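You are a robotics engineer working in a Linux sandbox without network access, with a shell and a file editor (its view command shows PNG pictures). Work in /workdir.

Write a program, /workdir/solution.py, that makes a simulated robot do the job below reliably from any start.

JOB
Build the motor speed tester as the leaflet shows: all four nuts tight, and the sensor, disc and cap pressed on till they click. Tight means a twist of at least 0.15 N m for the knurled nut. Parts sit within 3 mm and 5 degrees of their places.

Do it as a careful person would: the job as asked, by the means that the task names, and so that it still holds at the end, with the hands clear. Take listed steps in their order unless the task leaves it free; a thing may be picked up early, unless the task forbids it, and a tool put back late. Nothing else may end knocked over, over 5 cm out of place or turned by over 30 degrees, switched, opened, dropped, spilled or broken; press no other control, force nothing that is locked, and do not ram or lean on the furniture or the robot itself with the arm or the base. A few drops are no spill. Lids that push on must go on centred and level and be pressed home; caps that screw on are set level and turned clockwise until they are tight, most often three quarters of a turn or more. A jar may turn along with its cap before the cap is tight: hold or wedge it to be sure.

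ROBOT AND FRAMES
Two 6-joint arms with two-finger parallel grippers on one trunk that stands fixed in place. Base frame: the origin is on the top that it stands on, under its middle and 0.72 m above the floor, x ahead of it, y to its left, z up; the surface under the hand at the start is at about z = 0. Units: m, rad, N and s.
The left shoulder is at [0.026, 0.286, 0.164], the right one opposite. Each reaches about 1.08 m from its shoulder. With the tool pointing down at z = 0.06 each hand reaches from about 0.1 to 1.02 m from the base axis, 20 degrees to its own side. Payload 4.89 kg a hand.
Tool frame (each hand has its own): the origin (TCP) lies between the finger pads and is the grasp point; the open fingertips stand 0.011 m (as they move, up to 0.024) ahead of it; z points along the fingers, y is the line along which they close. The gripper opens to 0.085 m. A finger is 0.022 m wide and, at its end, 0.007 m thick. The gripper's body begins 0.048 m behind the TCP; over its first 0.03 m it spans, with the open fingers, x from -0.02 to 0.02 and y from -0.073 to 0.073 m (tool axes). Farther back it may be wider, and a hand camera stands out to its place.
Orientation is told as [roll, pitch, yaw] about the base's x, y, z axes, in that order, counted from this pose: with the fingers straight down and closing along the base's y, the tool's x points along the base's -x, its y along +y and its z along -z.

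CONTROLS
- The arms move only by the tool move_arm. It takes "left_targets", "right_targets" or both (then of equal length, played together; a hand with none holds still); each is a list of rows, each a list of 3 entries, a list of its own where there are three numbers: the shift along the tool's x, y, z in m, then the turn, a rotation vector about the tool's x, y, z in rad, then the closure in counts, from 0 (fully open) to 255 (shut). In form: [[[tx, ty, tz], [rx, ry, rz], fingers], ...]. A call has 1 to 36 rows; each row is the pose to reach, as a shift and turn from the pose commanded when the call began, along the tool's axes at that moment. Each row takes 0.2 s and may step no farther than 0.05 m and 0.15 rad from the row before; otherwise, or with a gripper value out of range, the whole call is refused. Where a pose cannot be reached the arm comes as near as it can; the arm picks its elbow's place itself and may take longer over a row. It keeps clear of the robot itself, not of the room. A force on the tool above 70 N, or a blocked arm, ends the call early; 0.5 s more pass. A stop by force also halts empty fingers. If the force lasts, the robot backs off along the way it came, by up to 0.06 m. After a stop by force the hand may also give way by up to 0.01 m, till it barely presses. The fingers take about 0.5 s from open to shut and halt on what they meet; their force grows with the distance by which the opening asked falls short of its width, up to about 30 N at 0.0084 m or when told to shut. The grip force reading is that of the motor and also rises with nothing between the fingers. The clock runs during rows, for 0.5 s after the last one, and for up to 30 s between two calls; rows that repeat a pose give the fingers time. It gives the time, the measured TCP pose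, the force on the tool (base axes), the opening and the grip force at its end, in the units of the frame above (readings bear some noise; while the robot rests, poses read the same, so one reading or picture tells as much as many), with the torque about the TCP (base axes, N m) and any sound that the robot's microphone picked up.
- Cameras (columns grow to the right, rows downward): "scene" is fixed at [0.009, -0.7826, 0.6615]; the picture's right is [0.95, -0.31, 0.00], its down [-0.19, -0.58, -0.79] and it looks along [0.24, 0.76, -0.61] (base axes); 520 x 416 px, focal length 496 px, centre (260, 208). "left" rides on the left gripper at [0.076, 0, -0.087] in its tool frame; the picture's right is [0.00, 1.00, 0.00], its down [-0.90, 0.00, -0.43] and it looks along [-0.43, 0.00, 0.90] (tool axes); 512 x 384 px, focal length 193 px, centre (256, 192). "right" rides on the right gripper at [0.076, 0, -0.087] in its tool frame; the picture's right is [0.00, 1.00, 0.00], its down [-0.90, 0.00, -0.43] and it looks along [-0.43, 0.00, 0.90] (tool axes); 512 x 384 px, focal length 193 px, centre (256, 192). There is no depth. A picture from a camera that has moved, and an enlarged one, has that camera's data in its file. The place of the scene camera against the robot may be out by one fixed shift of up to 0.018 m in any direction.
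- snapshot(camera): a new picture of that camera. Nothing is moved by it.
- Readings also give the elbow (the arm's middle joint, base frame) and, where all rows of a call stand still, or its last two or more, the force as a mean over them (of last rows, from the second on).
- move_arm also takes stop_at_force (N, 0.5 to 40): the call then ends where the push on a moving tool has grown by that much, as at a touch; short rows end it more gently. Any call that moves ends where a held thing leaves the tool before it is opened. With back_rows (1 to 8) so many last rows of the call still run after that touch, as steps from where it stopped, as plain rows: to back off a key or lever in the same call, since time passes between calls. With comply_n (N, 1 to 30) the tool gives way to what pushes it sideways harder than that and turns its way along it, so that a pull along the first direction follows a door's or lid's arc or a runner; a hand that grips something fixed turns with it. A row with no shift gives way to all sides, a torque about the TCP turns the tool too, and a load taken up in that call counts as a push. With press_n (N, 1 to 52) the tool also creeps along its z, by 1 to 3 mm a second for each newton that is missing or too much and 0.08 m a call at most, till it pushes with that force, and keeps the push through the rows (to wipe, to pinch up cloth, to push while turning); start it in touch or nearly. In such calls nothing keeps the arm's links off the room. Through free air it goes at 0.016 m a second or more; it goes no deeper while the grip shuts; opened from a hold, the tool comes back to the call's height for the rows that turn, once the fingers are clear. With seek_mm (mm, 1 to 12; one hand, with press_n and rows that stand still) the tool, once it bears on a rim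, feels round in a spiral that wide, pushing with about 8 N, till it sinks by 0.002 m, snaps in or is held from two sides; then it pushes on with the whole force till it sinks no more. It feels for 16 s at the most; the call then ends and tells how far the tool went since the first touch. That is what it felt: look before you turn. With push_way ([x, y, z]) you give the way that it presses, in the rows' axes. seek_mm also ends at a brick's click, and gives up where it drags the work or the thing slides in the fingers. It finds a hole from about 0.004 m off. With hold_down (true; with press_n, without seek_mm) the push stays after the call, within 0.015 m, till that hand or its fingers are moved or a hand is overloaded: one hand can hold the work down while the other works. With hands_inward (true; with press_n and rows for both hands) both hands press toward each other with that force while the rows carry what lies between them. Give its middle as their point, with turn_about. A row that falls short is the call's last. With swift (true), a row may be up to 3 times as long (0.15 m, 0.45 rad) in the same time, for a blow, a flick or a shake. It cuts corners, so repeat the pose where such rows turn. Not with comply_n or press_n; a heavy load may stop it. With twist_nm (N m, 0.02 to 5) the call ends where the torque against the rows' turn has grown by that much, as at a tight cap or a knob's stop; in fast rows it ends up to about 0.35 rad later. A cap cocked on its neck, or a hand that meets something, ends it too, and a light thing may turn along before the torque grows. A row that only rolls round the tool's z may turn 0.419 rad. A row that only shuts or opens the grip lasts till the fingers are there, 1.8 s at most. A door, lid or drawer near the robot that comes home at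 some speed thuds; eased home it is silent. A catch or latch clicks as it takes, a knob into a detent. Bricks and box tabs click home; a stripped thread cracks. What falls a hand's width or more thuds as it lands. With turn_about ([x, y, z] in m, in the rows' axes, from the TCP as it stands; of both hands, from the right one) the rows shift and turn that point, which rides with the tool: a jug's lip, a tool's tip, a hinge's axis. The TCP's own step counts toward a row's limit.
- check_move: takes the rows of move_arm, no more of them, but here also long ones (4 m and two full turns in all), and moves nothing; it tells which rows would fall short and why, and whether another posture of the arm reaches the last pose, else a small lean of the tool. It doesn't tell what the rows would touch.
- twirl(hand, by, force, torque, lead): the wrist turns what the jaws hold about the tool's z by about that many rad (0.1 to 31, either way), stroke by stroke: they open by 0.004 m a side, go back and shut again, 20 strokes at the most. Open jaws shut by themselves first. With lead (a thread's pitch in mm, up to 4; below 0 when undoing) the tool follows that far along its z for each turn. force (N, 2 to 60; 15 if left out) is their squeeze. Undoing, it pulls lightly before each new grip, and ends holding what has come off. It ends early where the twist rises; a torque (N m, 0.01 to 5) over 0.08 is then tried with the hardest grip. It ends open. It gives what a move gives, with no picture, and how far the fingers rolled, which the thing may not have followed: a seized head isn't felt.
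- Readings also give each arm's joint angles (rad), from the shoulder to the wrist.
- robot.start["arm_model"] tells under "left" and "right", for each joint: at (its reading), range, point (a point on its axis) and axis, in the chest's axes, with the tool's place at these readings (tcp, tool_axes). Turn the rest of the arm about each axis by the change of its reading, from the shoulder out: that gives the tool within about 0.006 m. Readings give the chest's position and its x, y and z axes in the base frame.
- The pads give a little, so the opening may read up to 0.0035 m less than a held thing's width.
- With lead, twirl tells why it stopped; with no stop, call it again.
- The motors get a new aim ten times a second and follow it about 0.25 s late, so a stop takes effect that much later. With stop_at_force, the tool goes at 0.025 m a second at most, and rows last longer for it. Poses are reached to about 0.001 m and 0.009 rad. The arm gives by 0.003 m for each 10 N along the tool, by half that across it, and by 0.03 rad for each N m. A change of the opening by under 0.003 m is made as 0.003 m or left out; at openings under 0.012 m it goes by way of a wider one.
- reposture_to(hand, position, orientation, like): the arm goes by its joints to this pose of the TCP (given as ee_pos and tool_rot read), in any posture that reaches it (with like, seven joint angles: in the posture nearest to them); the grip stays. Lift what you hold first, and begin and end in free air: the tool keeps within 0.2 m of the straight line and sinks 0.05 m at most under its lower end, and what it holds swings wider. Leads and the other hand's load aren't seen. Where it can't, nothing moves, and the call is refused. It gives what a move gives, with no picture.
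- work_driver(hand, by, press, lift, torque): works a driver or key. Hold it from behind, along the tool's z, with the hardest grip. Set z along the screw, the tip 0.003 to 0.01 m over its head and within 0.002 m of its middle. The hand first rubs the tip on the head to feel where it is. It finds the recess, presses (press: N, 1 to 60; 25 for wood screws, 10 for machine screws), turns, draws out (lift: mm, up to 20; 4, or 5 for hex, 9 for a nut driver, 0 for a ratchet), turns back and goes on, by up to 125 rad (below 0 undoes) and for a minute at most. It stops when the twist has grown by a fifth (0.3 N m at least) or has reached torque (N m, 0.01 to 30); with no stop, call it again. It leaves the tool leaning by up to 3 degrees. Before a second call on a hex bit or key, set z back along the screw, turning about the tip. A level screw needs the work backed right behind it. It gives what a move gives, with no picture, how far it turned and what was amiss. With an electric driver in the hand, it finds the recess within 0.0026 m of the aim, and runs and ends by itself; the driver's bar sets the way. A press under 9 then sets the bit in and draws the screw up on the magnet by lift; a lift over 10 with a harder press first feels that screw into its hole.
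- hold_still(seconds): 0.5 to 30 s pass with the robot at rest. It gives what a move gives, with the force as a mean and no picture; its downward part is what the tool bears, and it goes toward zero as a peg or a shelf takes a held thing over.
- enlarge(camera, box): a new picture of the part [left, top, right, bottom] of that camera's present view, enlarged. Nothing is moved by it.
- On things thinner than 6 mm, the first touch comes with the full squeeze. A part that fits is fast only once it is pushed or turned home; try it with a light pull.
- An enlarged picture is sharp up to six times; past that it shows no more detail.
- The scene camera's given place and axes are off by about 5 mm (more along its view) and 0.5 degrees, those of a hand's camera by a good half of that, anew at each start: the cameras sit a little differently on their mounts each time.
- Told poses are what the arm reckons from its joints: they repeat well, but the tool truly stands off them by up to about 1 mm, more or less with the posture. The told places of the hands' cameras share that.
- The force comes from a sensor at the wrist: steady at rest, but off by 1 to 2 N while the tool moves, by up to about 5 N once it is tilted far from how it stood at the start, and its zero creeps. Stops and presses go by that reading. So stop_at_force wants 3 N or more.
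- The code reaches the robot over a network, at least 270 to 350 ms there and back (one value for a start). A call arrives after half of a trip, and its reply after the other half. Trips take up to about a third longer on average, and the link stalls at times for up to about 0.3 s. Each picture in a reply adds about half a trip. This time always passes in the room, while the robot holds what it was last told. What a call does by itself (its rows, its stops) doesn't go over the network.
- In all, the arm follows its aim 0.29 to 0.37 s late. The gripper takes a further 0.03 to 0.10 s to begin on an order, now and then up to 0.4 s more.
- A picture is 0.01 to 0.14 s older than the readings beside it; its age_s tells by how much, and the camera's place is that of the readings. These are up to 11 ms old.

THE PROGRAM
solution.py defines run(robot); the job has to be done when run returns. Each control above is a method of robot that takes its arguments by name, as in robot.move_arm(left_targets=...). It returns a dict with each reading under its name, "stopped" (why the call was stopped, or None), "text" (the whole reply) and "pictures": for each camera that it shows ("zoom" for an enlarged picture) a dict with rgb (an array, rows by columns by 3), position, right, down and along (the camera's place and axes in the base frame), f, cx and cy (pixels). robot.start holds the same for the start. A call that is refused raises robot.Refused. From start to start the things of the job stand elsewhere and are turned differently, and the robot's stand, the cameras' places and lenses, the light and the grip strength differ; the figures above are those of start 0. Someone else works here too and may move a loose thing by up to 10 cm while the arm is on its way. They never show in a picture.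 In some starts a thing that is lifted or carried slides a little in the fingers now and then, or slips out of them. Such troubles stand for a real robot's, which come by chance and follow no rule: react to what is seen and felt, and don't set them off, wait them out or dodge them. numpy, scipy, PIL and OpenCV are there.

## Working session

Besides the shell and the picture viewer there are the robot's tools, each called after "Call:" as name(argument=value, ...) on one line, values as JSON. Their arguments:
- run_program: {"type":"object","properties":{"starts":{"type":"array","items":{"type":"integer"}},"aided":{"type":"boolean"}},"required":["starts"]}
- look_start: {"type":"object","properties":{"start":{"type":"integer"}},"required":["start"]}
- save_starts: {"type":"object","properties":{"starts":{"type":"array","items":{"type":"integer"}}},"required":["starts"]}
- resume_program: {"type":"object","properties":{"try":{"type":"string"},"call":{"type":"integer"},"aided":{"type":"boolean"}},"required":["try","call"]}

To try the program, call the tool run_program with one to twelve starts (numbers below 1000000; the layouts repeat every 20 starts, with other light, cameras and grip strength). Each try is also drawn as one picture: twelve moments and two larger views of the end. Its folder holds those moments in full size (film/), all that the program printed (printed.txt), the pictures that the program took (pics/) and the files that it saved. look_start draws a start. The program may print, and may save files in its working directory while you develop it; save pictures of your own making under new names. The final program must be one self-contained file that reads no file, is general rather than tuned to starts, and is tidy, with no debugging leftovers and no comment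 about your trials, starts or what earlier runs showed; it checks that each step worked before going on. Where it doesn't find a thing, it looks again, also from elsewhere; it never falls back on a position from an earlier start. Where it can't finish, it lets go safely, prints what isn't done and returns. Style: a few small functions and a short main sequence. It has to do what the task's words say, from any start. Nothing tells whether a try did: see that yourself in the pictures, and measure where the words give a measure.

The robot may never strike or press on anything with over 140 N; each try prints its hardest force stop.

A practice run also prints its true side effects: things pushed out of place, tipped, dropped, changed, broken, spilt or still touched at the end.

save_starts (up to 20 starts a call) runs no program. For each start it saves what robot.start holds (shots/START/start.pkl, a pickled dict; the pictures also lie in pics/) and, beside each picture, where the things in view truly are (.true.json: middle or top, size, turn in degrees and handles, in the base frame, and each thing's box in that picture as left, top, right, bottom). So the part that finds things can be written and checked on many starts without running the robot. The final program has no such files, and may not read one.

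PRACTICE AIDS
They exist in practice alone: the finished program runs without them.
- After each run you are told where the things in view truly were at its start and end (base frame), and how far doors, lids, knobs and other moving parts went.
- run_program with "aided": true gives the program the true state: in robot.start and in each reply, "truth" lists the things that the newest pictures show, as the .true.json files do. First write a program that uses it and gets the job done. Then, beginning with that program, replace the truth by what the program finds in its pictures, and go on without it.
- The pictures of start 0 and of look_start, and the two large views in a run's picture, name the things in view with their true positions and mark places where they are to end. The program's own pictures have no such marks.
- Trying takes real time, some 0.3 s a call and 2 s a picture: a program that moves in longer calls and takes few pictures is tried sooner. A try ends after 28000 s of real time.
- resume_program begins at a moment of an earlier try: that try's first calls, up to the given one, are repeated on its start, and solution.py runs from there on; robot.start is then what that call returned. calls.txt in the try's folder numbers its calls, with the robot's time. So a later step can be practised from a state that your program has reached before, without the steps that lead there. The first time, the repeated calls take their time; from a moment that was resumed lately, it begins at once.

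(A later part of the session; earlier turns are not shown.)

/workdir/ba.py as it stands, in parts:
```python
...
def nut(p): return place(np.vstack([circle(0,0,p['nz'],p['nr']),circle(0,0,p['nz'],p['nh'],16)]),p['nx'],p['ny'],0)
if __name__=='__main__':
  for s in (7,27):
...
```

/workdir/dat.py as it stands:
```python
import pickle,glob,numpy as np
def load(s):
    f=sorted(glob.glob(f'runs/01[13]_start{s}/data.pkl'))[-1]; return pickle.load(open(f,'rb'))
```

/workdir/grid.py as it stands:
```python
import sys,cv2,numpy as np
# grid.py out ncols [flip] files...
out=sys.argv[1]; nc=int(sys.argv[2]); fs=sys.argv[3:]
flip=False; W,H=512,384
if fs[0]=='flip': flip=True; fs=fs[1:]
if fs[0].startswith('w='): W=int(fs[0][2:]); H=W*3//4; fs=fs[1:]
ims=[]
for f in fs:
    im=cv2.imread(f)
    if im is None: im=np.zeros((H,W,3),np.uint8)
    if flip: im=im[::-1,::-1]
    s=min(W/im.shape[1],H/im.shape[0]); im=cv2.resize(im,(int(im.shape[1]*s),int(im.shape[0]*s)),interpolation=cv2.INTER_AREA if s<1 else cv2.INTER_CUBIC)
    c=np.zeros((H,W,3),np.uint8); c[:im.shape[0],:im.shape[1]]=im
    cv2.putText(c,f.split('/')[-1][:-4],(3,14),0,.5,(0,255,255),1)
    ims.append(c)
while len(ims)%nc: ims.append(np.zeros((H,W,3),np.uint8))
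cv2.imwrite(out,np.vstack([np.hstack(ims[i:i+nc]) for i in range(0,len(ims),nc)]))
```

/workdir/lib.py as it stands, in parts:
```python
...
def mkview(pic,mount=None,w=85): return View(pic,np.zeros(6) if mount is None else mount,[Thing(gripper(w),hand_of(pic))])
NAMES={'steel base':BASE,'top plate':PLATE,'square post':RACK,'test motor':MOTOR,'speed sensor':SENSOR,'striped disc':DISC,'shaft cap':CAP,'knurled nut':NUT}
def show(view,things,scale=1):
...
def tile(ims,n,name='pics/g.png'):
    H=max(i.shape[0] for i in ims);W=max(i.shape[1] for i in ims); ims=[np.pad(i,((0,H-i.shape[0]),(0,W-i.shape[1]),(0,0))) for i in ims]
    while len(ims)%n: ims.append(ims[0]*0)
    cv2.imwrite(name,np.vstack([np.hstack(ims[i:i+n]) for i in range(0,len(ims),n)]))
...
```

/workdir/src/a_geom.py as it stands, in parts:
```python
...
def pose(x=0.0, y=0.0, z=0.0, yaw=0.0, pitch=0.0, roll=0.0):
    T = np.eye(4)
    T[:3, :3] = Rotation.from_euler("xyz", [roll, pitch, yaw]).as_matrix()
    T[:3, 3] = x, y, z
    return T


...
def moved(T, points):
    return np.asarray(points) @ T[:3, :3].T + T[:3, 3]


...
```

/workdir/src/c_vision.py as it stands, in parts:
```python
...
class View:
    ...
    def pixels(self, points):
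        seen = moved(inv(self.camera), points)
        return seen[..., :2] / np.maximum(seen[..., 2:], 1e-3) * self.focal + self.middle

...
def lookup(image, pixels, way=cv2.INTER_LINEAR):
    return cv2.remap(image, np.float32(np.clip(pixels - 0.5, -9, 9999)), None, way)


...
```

```bash
cd /workdir && cat t3.py t2.py tab.py; ls runs; ls runs/004_start7; python3 -c "
import pickle
s=pickle.load(open('shots/0/start.pkl','rb'))
print(s.keys()); print(s['arm_model']['right'])
"; cat shots/0/pics/000_scene.true.json | head -c 3000
```

```text
from lib import *
out={}
for s in map(int,sys.argv[1:]):
    D=load(s); mount=np.zeros(6); A=Arm(FakeRobot(s),D['side']); V=[armview(p,mount,A) for p in D['survey']]; S=Survey(V,(0.33,D['yc'])); line=[]; t0=time.time()
    K=[S.candidates(sh,1,(0,.012) if sh is PLATE else (0.,))[0] for sh in(PLATE,DISC,RACK)]
    snap(K,V,[k.shape.play for k in K],(),MOUNT_SPREAD,.005); m0=mount.copy(); tc=time.time()-t0
    L=find_leaflets(V,D['yc']); [v.mask(L) for v in V]; S=Survey(V,(0.33,D['yc']))
    if s==54: tile([show(v,[]) for v in V],3,'/tmp/v54.png')
    cv2.imwrite(f'/tmp/mos{s}.png',np.uint8(S.layer(0.014)[1][...,::-1]))
    for name,sh in NAMES.items():
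        C=S.candidates(sh,12 if sh is NUT else 6,(0,.012) if sh is PLATE else (0.,))
        #LET.distance(moved(inv(l.pose),c.pose[:3,3]+[0,0,.002])) for l in L)>0.005]
        looks=[l for l in D['looks'] if l[0]['name']==name]; sc=[];q=[]
        for t,p,z in looks:
            c=min(C,key=lambda c:np.hypot(*(c.pose[:2,3]-t['centre'][:2])))
            if np.hypot(*(c.pose[:2,3]-t['centre'][:2]))>.012: sc.append(0); continue
            sc.append(c.score); v=mkview(z,mount); v.clear[3:-3,3:-3]=1
            m=measure(c,[v])
            if sh is PLATE: m=max(m,measure(Thing(sh,c.pose@pose(yaw=PI)),[v]),key=lambda m:m.score)
            q.append(m.score); out.setdefault(name,[]).append((s,t,z,m.pose,m.score,mount))
        T=[t['centre'][:2] for t in D['truth'] if t['name']==name]
        false=[c.score for c in C if T and min(np.hypot(*(c.pose[:2,3]-t)) for t in T)>.04]
        line.append(f"{sh.name[-4:]} {min(sc,default=0)*100:.0f}/{max(false,default=0)*100:.0f} q{min(q,default=0)*100:.0f}")
    print(s,' | '.join(line),(m0*1000).round(0),round(tc),flush=True)
pickle.dump(out,open(f'/tmp/fit{sys.argv[1]}.pkl','wb'))
from lib import *
for s in map(int,sys.argv[1:]):
    D=load(s); V=[mkview(p) for p in D['survey']]
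    t=time.time(); L=find_leaflets(V,D['yc'])
    print(s,round(time.time()-t,1),[(l.pose[:2,3].round(3).tolist(),round(np.degrees(yaw_of(l.pose))),round(float(l.score),2)) for l in sorted(L,key=lambda l:l.pose[1,3])],'TRUE',sorted([(t['centre'][1],round(t['centre'][0]-.0965,3)) for t in D['truth'] if 'leaflet' in t['name']]))
import json,pickle,glob
for s in range(20):
    d=pickle.load(open(f'shots/{s}/start.pkl','rb'))
    t=json.load(open(f'shots/{s}/pics/000_scene.true.json'))['things']
    p=d['pictures']['scene']
    print('==',s,'L',d['left_ee_pos'],'R',d['right_ee_pos'],'scene',p['position'],p['along'],p['f'],p['rgb'].shape, d['pictures']['left']['f'],d['pictures']['right']['f'], d['chest position'])
    for x in t:
        print('   ',x['name'],x['centre'],x['size'],x['yaw'],x['tilt'],x['foot_top_z'], {k:v for k,v in x.items() if k not in('name','centre','size','yaw','tilt','foot_top_z','box')} or '')
002_start1
003_start7
004_start7
005_start7
006_start1
007_start27
007_start7
008_start2
009_start7
011_start40
011_start41
011_start42
011_start43
011_start44
011_start45
011_start46
011_start47
011_start48
011_start49
012_start41
012_start45
012_start48
013_start41
013_start45
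013_start46
013_start48
013_start50
013_start51
013_start52
013_start53
013_start54
013_start55
013_start56
013_start57
calls.txt
film
film.png
leaf.pkl
leaf.png
leaf0.pkl
leaf0.png
leaf1.pkl
leaf1.png
leaf10.pkl
leaf10.png
leaf11.pkl
leaf11.png
leaf2.pkl
leaf2.png
leaf3.pkl
leaf3.png
leaf4.pkl
leaf4.png
leaf5.pkl
leaf5.png
leaf6.pkl
leaf6.png
leaf7.pkl
leaf7.png
leaf8.pkl
leaf8.png
leaf9.pkl
leaf9.png
pics
printed.txt
solution.py
dict_keys(['stopped', 'text', 'time', 'left_ee_pos', 'left_tool_rot', 'left_force', 'left_wrist_torque', 'left_opening', 'left_grip_force', 'left_joint angles', 'left_elbow', 'right_ee_pos', 'right_tool_rot', 'right_force', 'right_wrist_torque', 'right_opening', 'right_grip_force', 'right_joint angles', 'right_elbow', 'chest position', 'chest axes', 'pictures', 'arm_model'])
{'at': [0.02967, -0.13195, 0.0, 1.8045, 1.67325, 1.57027, 0.02967], 'range': [[-2.96706, 2.96706], [-1.65806, 1.95477], [0.0, 0.0], [0.03491, 2.86234], [-1.15192, 4.76475], [-2.96706, 2.96706], [-3.05433, 3.05433]], 'point': [[0.06, -0.42, 0.0], [0.0559, -0.2821, 0.0], [0.0559, -0.2821, 0.0], [0.0039, -0.4147, 0.4213], [0.3937, -0.4031, 0.3815], [0.3899, -0.2761, 0.3815], [0.49, -0.2731, 0.2816]], 'axis': [[0.0, 0.0, 1.0], [-0.0297, 0.9996, 0.0], [0.0, 0.0, 0.0], [-0.0297, 0.9996, 0.0], [0.0297, -0.9996, 0.0], [-0.9996, -0.0297, -0.0008], [0.0007, 0.0006, -1.0]], 'slides': [False, False, False, False, False, False, False], 'tcp': [0.4901, -0.273, 0.1396], 'tool_axes': [[-1.0, -0.0001, -0.0007], [-0.0001, 1.0, 0.0006], [0.0007, 0.0006, -1.0]]}
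{"time_s": 0.0, "things": [{"name": "steel base", "centre": [0.167, 0.124, 0.06], "size": [0.2, 0.084, 0.12], "yaw": 106.0, "tilt": 0, "foot_top_z": [0.0, 0.12], "box": [182, 128, 239, 221]}, {"name": "square post", "centre": [0.356, 0.036, 0.053], "size": [0.015, 0.015, 0.09], "yaw": -89.0, "tilt": 0, "foot_top_z": [0.008, 0.098], "box": [289, 160, 300, 199]}, {"name": "square post", "centre": [0.4, 0.037, 0.053], "size": [0.015, 0.015, 0.09], "yaw": -89.0, "tilt": 0, "foot_top_z": [0.008, 0.098], "box": [307, 156, 319, 195]}, {"name": "square post", "centre": [0.357, -0.008, 0.053], "size": [0.015, 0.015, 0.09], "yaw": -89.0, "tilt": 0, "foot_top_z": [0.008, 0.098], "box": [296, 171, 308, 211]}, {"name": "square post", "centre": [0.401, -0.007, 0.053], "size": [0.015, 0.015, 0.09], "yaw": -89.0, "tilt": 0, "foot_top_z": [0.008, 0.098], "box": [315, 167, 328, 207]}, {"name": "top plate", "centre": [0.485, 0.184, 0.008], "size": [0.188, 0.074, 0.015], "yaw": -5.0, "tilt": 0, "foot_top_z": [0.0, 0.015], "box": [280, 143, 358, 169]}, {"name": "test motor", "centre": [0.377, -0.212, 0.059], "size": [0.04, 0.058, 0.118], "yaw": 37.0, "tilt": 0, "foot_top_z": [0.0, 0.118], "box": [341, 224, 372, 280]}, {"name": "speed sensor", "centre": [0.494, -0.361, 0.01], "size": [0.022, 0.028, 0.02], "yaw": -110.0, "tilt": 0, "foot_top_z": [0.0, 0.02], "box": [445, 306, 466, 322]}, {"name": "striped disc", "centre": [0.33, -0.348, 0.009], "size": [0.092, 0.092, 0.018], "yaw": -29.0, "tilt": 0, "foot_top_z": [0.0, 0.018], "box": [334, 314, 392, 361]}, {"name": "knurled nut", "centre": [0.353, 0.202, 0.007], "size": [0.022, 0.022, 0.014], "yaw": 56.0, "tilt": 0, "foot_top_z": [0.0, 0.014], "box": [263, 155, 272, 164]}, {"name": "knurled nut", "centre": [0.156, -0.156, 0.007], "size": [0.022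, 0.022, 0.014], "yaw": 149.0, "tilt": 0, "foot_top_z": [0.0, 0.014], "box": [223, 270, 234, 283]}, {"name": "knurled nut", "centre": [0.203, -0.023, 0.007], "size": [0.022, 0.022, 0.014], "yaw": -130.0, "tilt": 0, "foot_top_z": [0.0, 0.014], "box": [228, 221, 239, 232]}, {"name": "knurled nut", "centre": [0.338, 0.149, 0.007], "size": [0.022, 0.022, 0.014], "yaw": 88.0, "tilt": 0, "foot_top_z": [0.0, 0.014], "box": [264, 167, 274, 176]}, {"name": "speed tester leaflet", "centre": [0.626, -0.1, 0.133], "size": [0.42, 0.193, 0.265], "yaw": -90.0, "tilt": 0, "foot_top_z": [0.0, 0.265], "box": [349, 56, 520, 292]}, {"name": "plate rest", "centre": [0.47, -0.1, 0.006], "size": [0.122, 0.056, 0.012], "yaw": -90.0, "tilt": 0, "foot_top_z": [0.0, 0.012], "box": [343, 204, 396, 249]}, {"name": "relay", "centre": [0.419, -0.462, 0.013], "size": [0.024, 0.019, 0.025], "yaw": -90.0, "tilt": 0, "foot_top_z": [0.0, 0.025], "box": [443, 364, 466, 388]}]}
```

View /workdir/start0/pics/000_scene.png

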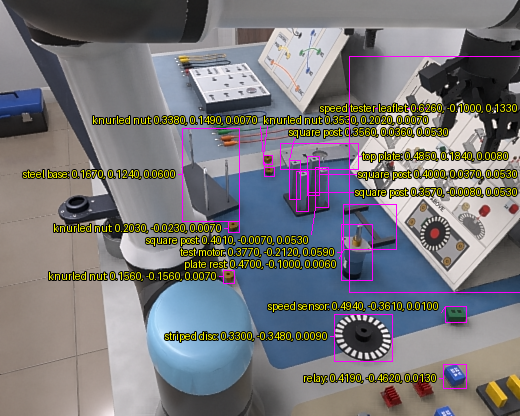

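```bash
cd /workdir && python3 -c "
import cv2,glob
for f in sorted(glob.glob('runs/004_start7/leaf*.png')): print(f,cv2.imread(f).shape)
"; python3 grid.py pics/g.png 4 w=400 runs/004_start7/leaf{0,1,2,3,4,5,6,7,8,9,10,11}.png
```

```text
runs/004_start7/leaf.png (384, 512, 3)
runs/004_start7/leaf0.png (384, 512, 3)
runs/004_start7/leaf1.png (384, 512, 3)
runs/004_start7/leaf10.png (384, 512, 3)
runs/004_start7/leaf11.png (384, 512, 3)
runs/004_start7/leaf2.png (384, 512, 3)
runs/004_start7/leaf3.png (384, 512, 3)
runs/004_start7/leaf4.png (384, 512, 3)
runs/004_start7/leaf5.png (384, 512, 3)
runs/004_start7/leaf6.png (384, 512, 3)
runs/004_start7/leaf7.png (384, 512, 3)
runs/004_start7/leaf8.png (384, 512, 3)
runs/004_start7/leaf9.png (384, 512, 3)
```

View /workdir/pics/g.png

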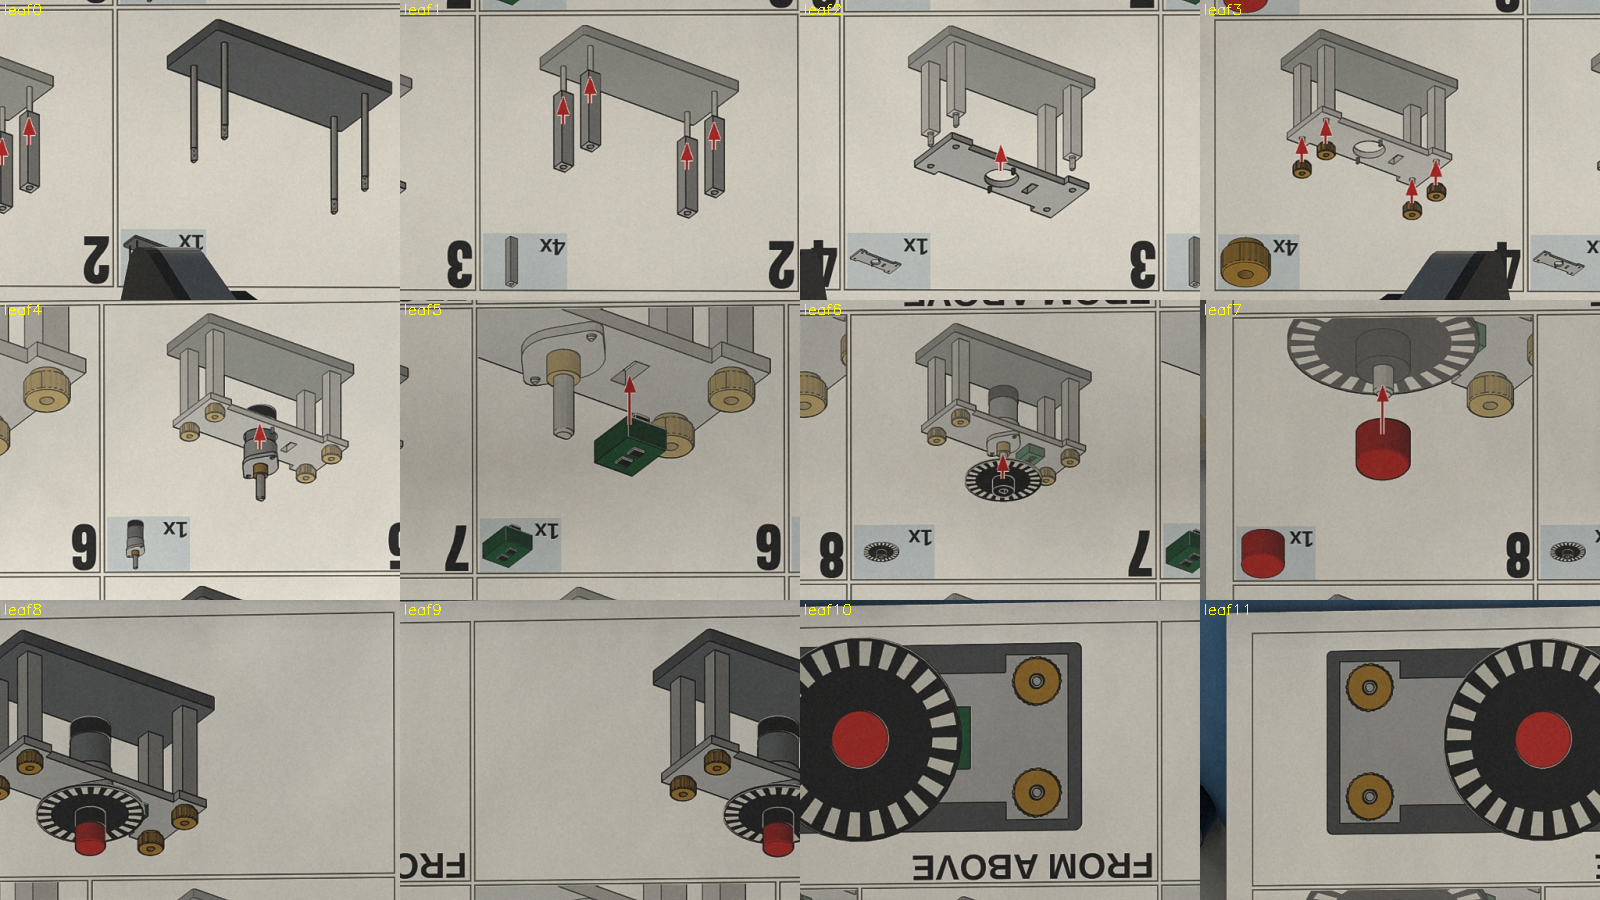

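```bash
cd /workdir && python3 -c "
import cv2,numpy as np
a=cv2.imread('runs/004_start7/leaf5.png')[::-1,::-1]; b=cv2.imread('runs/004_start7/leaf7.png')[::-1,::-1]; c=cv2.imread('runs/004_start7/leaf6.png')[::-1,::-1]; d=cv2.imread('runs/004_start7/leaf4.png')[::-1,::-1]
f=lambda i:cv2.resize(i,(640,640),interpolation=cv2.INTER_CUBIC)
cv2.imwrite('pics/g.png',np.vstack([np.hstack([f(a[130:384,150:404]),f(b[200:384,190:374])]),np.hstack([f(c[100:230,190:320]),f(d[110:240,115:245])])]))
"
```

```text
(no output)
```

View /workdir/pics/g.png

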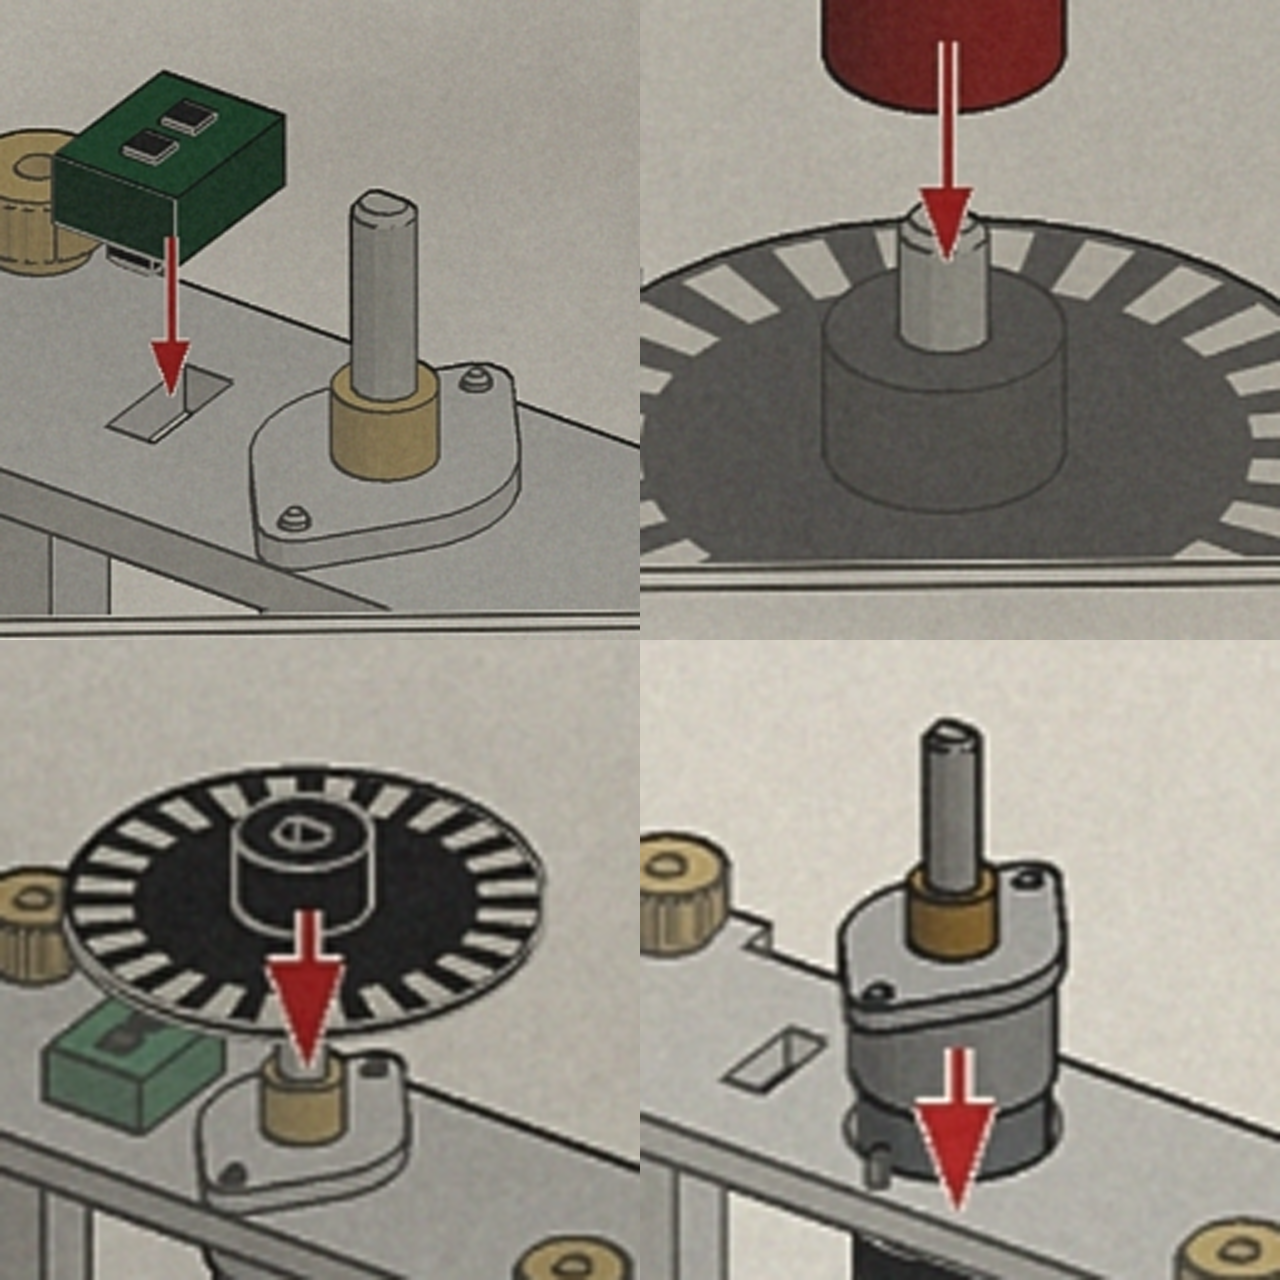

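```bash
cd /workdir
cat > tab2.py <<'E'
from lib import *
import json,os
def truth(l):
    T=[]
    for s in (l,l+20):
        for f in glob.glob(f'shots/{s}/pics/*.true.json'):
            for t in json.load(open(f))['things']:
                if not any(u['name']==t['name'] and np.linalg.norm(np.subtract(u['centre'],t['centre']))<0.01 for u in T): T.append(t)
    if l<18:
        for t in load(40+l)['truth']:
            if t['name'] in NAMES and sum(u['name']==t['name'] for u in T)<(4 if t['name'] in('square post','knurled nut') else 1) and not any(u['name']==t['name'] and np.linalg.norm(np.subtract(u['centre'],t['centre']))<0.01 for u in T): T.append(t)
    return T
if __name__=='__main__':
  for l in range(20):
    T=truth(l); yc=[t for t in T if t['name']=='speed tester leaflet'][0]['centre'][1]
    ax=np.array([.06,.42 if yc>0 else -.42]); out=[]
    for t in T:
        if t['name'] not in NAMES: continue
        P=pose(*t['centre'][:2],0,np.radians(t['yaw']))
        pts=moved(P,[(x/1000,y/1000,0) for x,y in STUDS])[:,:2] if t['name']=='steel base' else P[None,:2,3]
        r=np.hypot(*(pts-ax).T); r2=np.hypot(*(pts-ax*[1,-1]).T).min()
        b=np.degrees(np.arctan2(*(P[:2,3]-ax)[::-1]))
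        if t['name']=='steel base': out.insert(0,f"BASE({t['centre'][0]},{t['centre'][1]},{t['yaw']:.0f}) r{r.min():.2f}-{r.max():.2f}")
        elif r.min()<.26 or r.max()>.75: out.append(f"{t['name'].split()[-1]} r{r.min():.3f}@{b:.0f} y{t['yaw']:.0f}")
        if r2<.25 and t['foot_top_z'][1]>.05: out.append(f"IDLE {t['name']} {r2:.2f}")
    print(l,yc,sum(t['name'] in NAMES for t in T),' | '.join(out))
  print({(t['name'],t['foot_top_z'][1]) for l in range(20) for t in truth(l) if t['name'] not in NAMES})
E
python3 tab2.py
```

```text
0 -0.1 14 BASE(0.167,0.124,106) r0.47-0.64 | IDLE steel base 0.23 | cap r0.161@56 y-91Traceback (most recent call last):
  File "/workdir/tab2.py", line 15, in <module>
    T=truth(l); yc=[t for t in T if t['name']=='speed tester leaflet'][0]['centre'][1]
                   ~~~~~~~~~~~~~~~~~~~~~~~~~~~~~~~~~~~~~~~~~~~~~~~~~~~^^^
IndexError: list index out of range
```

```bash
cd /workdir && sed -i "s/yc=\[t for t in T if t\['name'\]=='speed tester leaflet'\]\[0\]\['centre'\]\[1\]/yc=.5 if l in(1,5,6,10,12,14,19) else -.1/" tab2.py && python3 tab2.py
```

```text
0 -0.1 14 BASE(0.167,0.124,106) r0.47-0.64 | IDLE steel base 0.23 | cap r0.161@56 y-91
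1 0.5 14 BASE(0.265,0.457,-16) r0.13-0.29 | sensor r0.248@-36 y178 | nut r0.241@49 y34
2 -0.1 14 BASE(0.252,-0.086,129) r0.34-0.44 | disc r0.237@15 y4
3 -0.1 14 BASE(0.219,-0.085,-77) r0.29-0.45 | sensor r0.174@-20 y178
4 -0.1 14 BASE(0.175,-0.154,174) r0.25-0.34 | disc r0.210@33 y-180 | cap r0.131@59 y-24
5 0.5 14 BASE(0.331,0.467,-96) r0.24-0.33 | sensor r0.117@-17 y153 | cap r0.166@-39 y-67 | nut r0.199@55 y-107 | nut r0.259@44 y38
6 0.5 14 BASE(0.296,0.517,-84) r0.22-0.31 | sensor r0.153@-45 y68 | disc r0.236@-27 y-89 | cap r0.139@-2 y96
7 -0.1 14 BASE(0.362,-0.123,-92) r0.35-0.50 | cap r0.232@52 y92
8 -0.1 14 BASE(0.376,-0.126,-88) r0.36-0.50 | disc r0.181@27 y44
9 -0.1 14 BASE(0.351,-0.13,-74) r0.36-0.47 | plate r0.758@62 y172 | disc r0.211@11 y169 | cap r0.179@54 y20
10 0.5 14 BASE(0.316,0.502,51) r0.19-0.35 | motor r0.193@-26 y102 | nut r0.145@41 y180 | cap r0.202@-76 y-87
11 -0.1 14 BASE(0.19,-0.117,-2) r0.29-0.39 | disc r0.255@36 y-10
12 0.5 14 BASE(0.365,0.519,-85) r0.29-0.37 | motor r0.187@-20 y161 | disc r0.128@-83 y87 | nut r0.236@36 y-100 | nut r0.171@13 y27 | nut r0.220@51 y-129
13 -0.1 14 BASE(0.328,-0.113,-108) r0.32-0.49
14 0.5 14 BASE(0.353,0.487,87) r0.26-0.35 | sensor r0.130@-57 y-84 | disc r0.253@-28 y-98 | nut r0.195@20 y48 | nut r0.203@42 y33
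15 -0.1 14 BASE(0.338,-0.129,-67) r0.35-0.46 | motor r0.230@71 y158 | cap r0.139@-6 y-68
16 -0.1 14 BASE(0.228,-0.086,72) r0.29-0.46 | disc r0.252@32 y-167 | cap r0.202@61 y-32
17 -0.1 14 BASE(0.313,-0.152,174) r0.30-0.44 | disc r0.202@23 y142
18 -0.1 14 BASE(0.351,-0.091,-95) r0.36-0.52 | disc r0.173@43 y49
19 0.5 14 BASE(0.341,0.613,-100) r0.27-0.42 | motor r0.173@-10 y-152 | nut r0.157@34 y109
{('control board leaflet', 0.265), ('plate rest', 0.012), ('peg board', 0.026), ('speed tester leaflet', 0.265), ('fuse', 0.03), ('relay', 0.025), ('fuse block', 0.009), ('motor driver', 0.023), ('orange banana plug', 0.011)}
```

```bash
cd /workdir && ls /tmp/fit*.pkl; cat > t6.py <<'E'
from lib import *
F={}
for f in glob.glob('/tmp/fit*.pkl'):
    for k,v in pickle.load(open(f,'rb')).items():
        for r in v:
            if len(r)==6: F.setdefault(k,{}).setdefault(r[0],r)
ims=[]
for name,z,half in (('striped disc',.018,.015),('test motor',.118,.011),('shaft cap',.019,.02)):
    n=0
    for s,r in sorted(F[name].items()):
        _,t,pic,P,sc,m=r
        v=mkview(pic,m); T=pose(*P[:3,3],np.radians(t['yaw']))
        g=np.dstack([*np.meshgrid(np.linspace(-half,half,170),np.linspace(half,-half,170)),np.full((170,170),z)])
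        im=lookup(np.float32(pic['rgb']),v.pixels(moved(T,g)),cv2.INTER_CUBIC)
        if 'disc' in name: im=im*2
        im=np.uint8(np.clip(im,0,255)[...,::-1]).copy(); cv2.putText(im,str(s),(2,12),0,.4,(0,255,255)); ims.append(im); n+=1
    ims+= [ims[0]*0]*(18-n)
tile(ims,9)
E
python3 t6.py
```

```text
/tmp/fit40.pkl
/tmp/fit49.pkl
```

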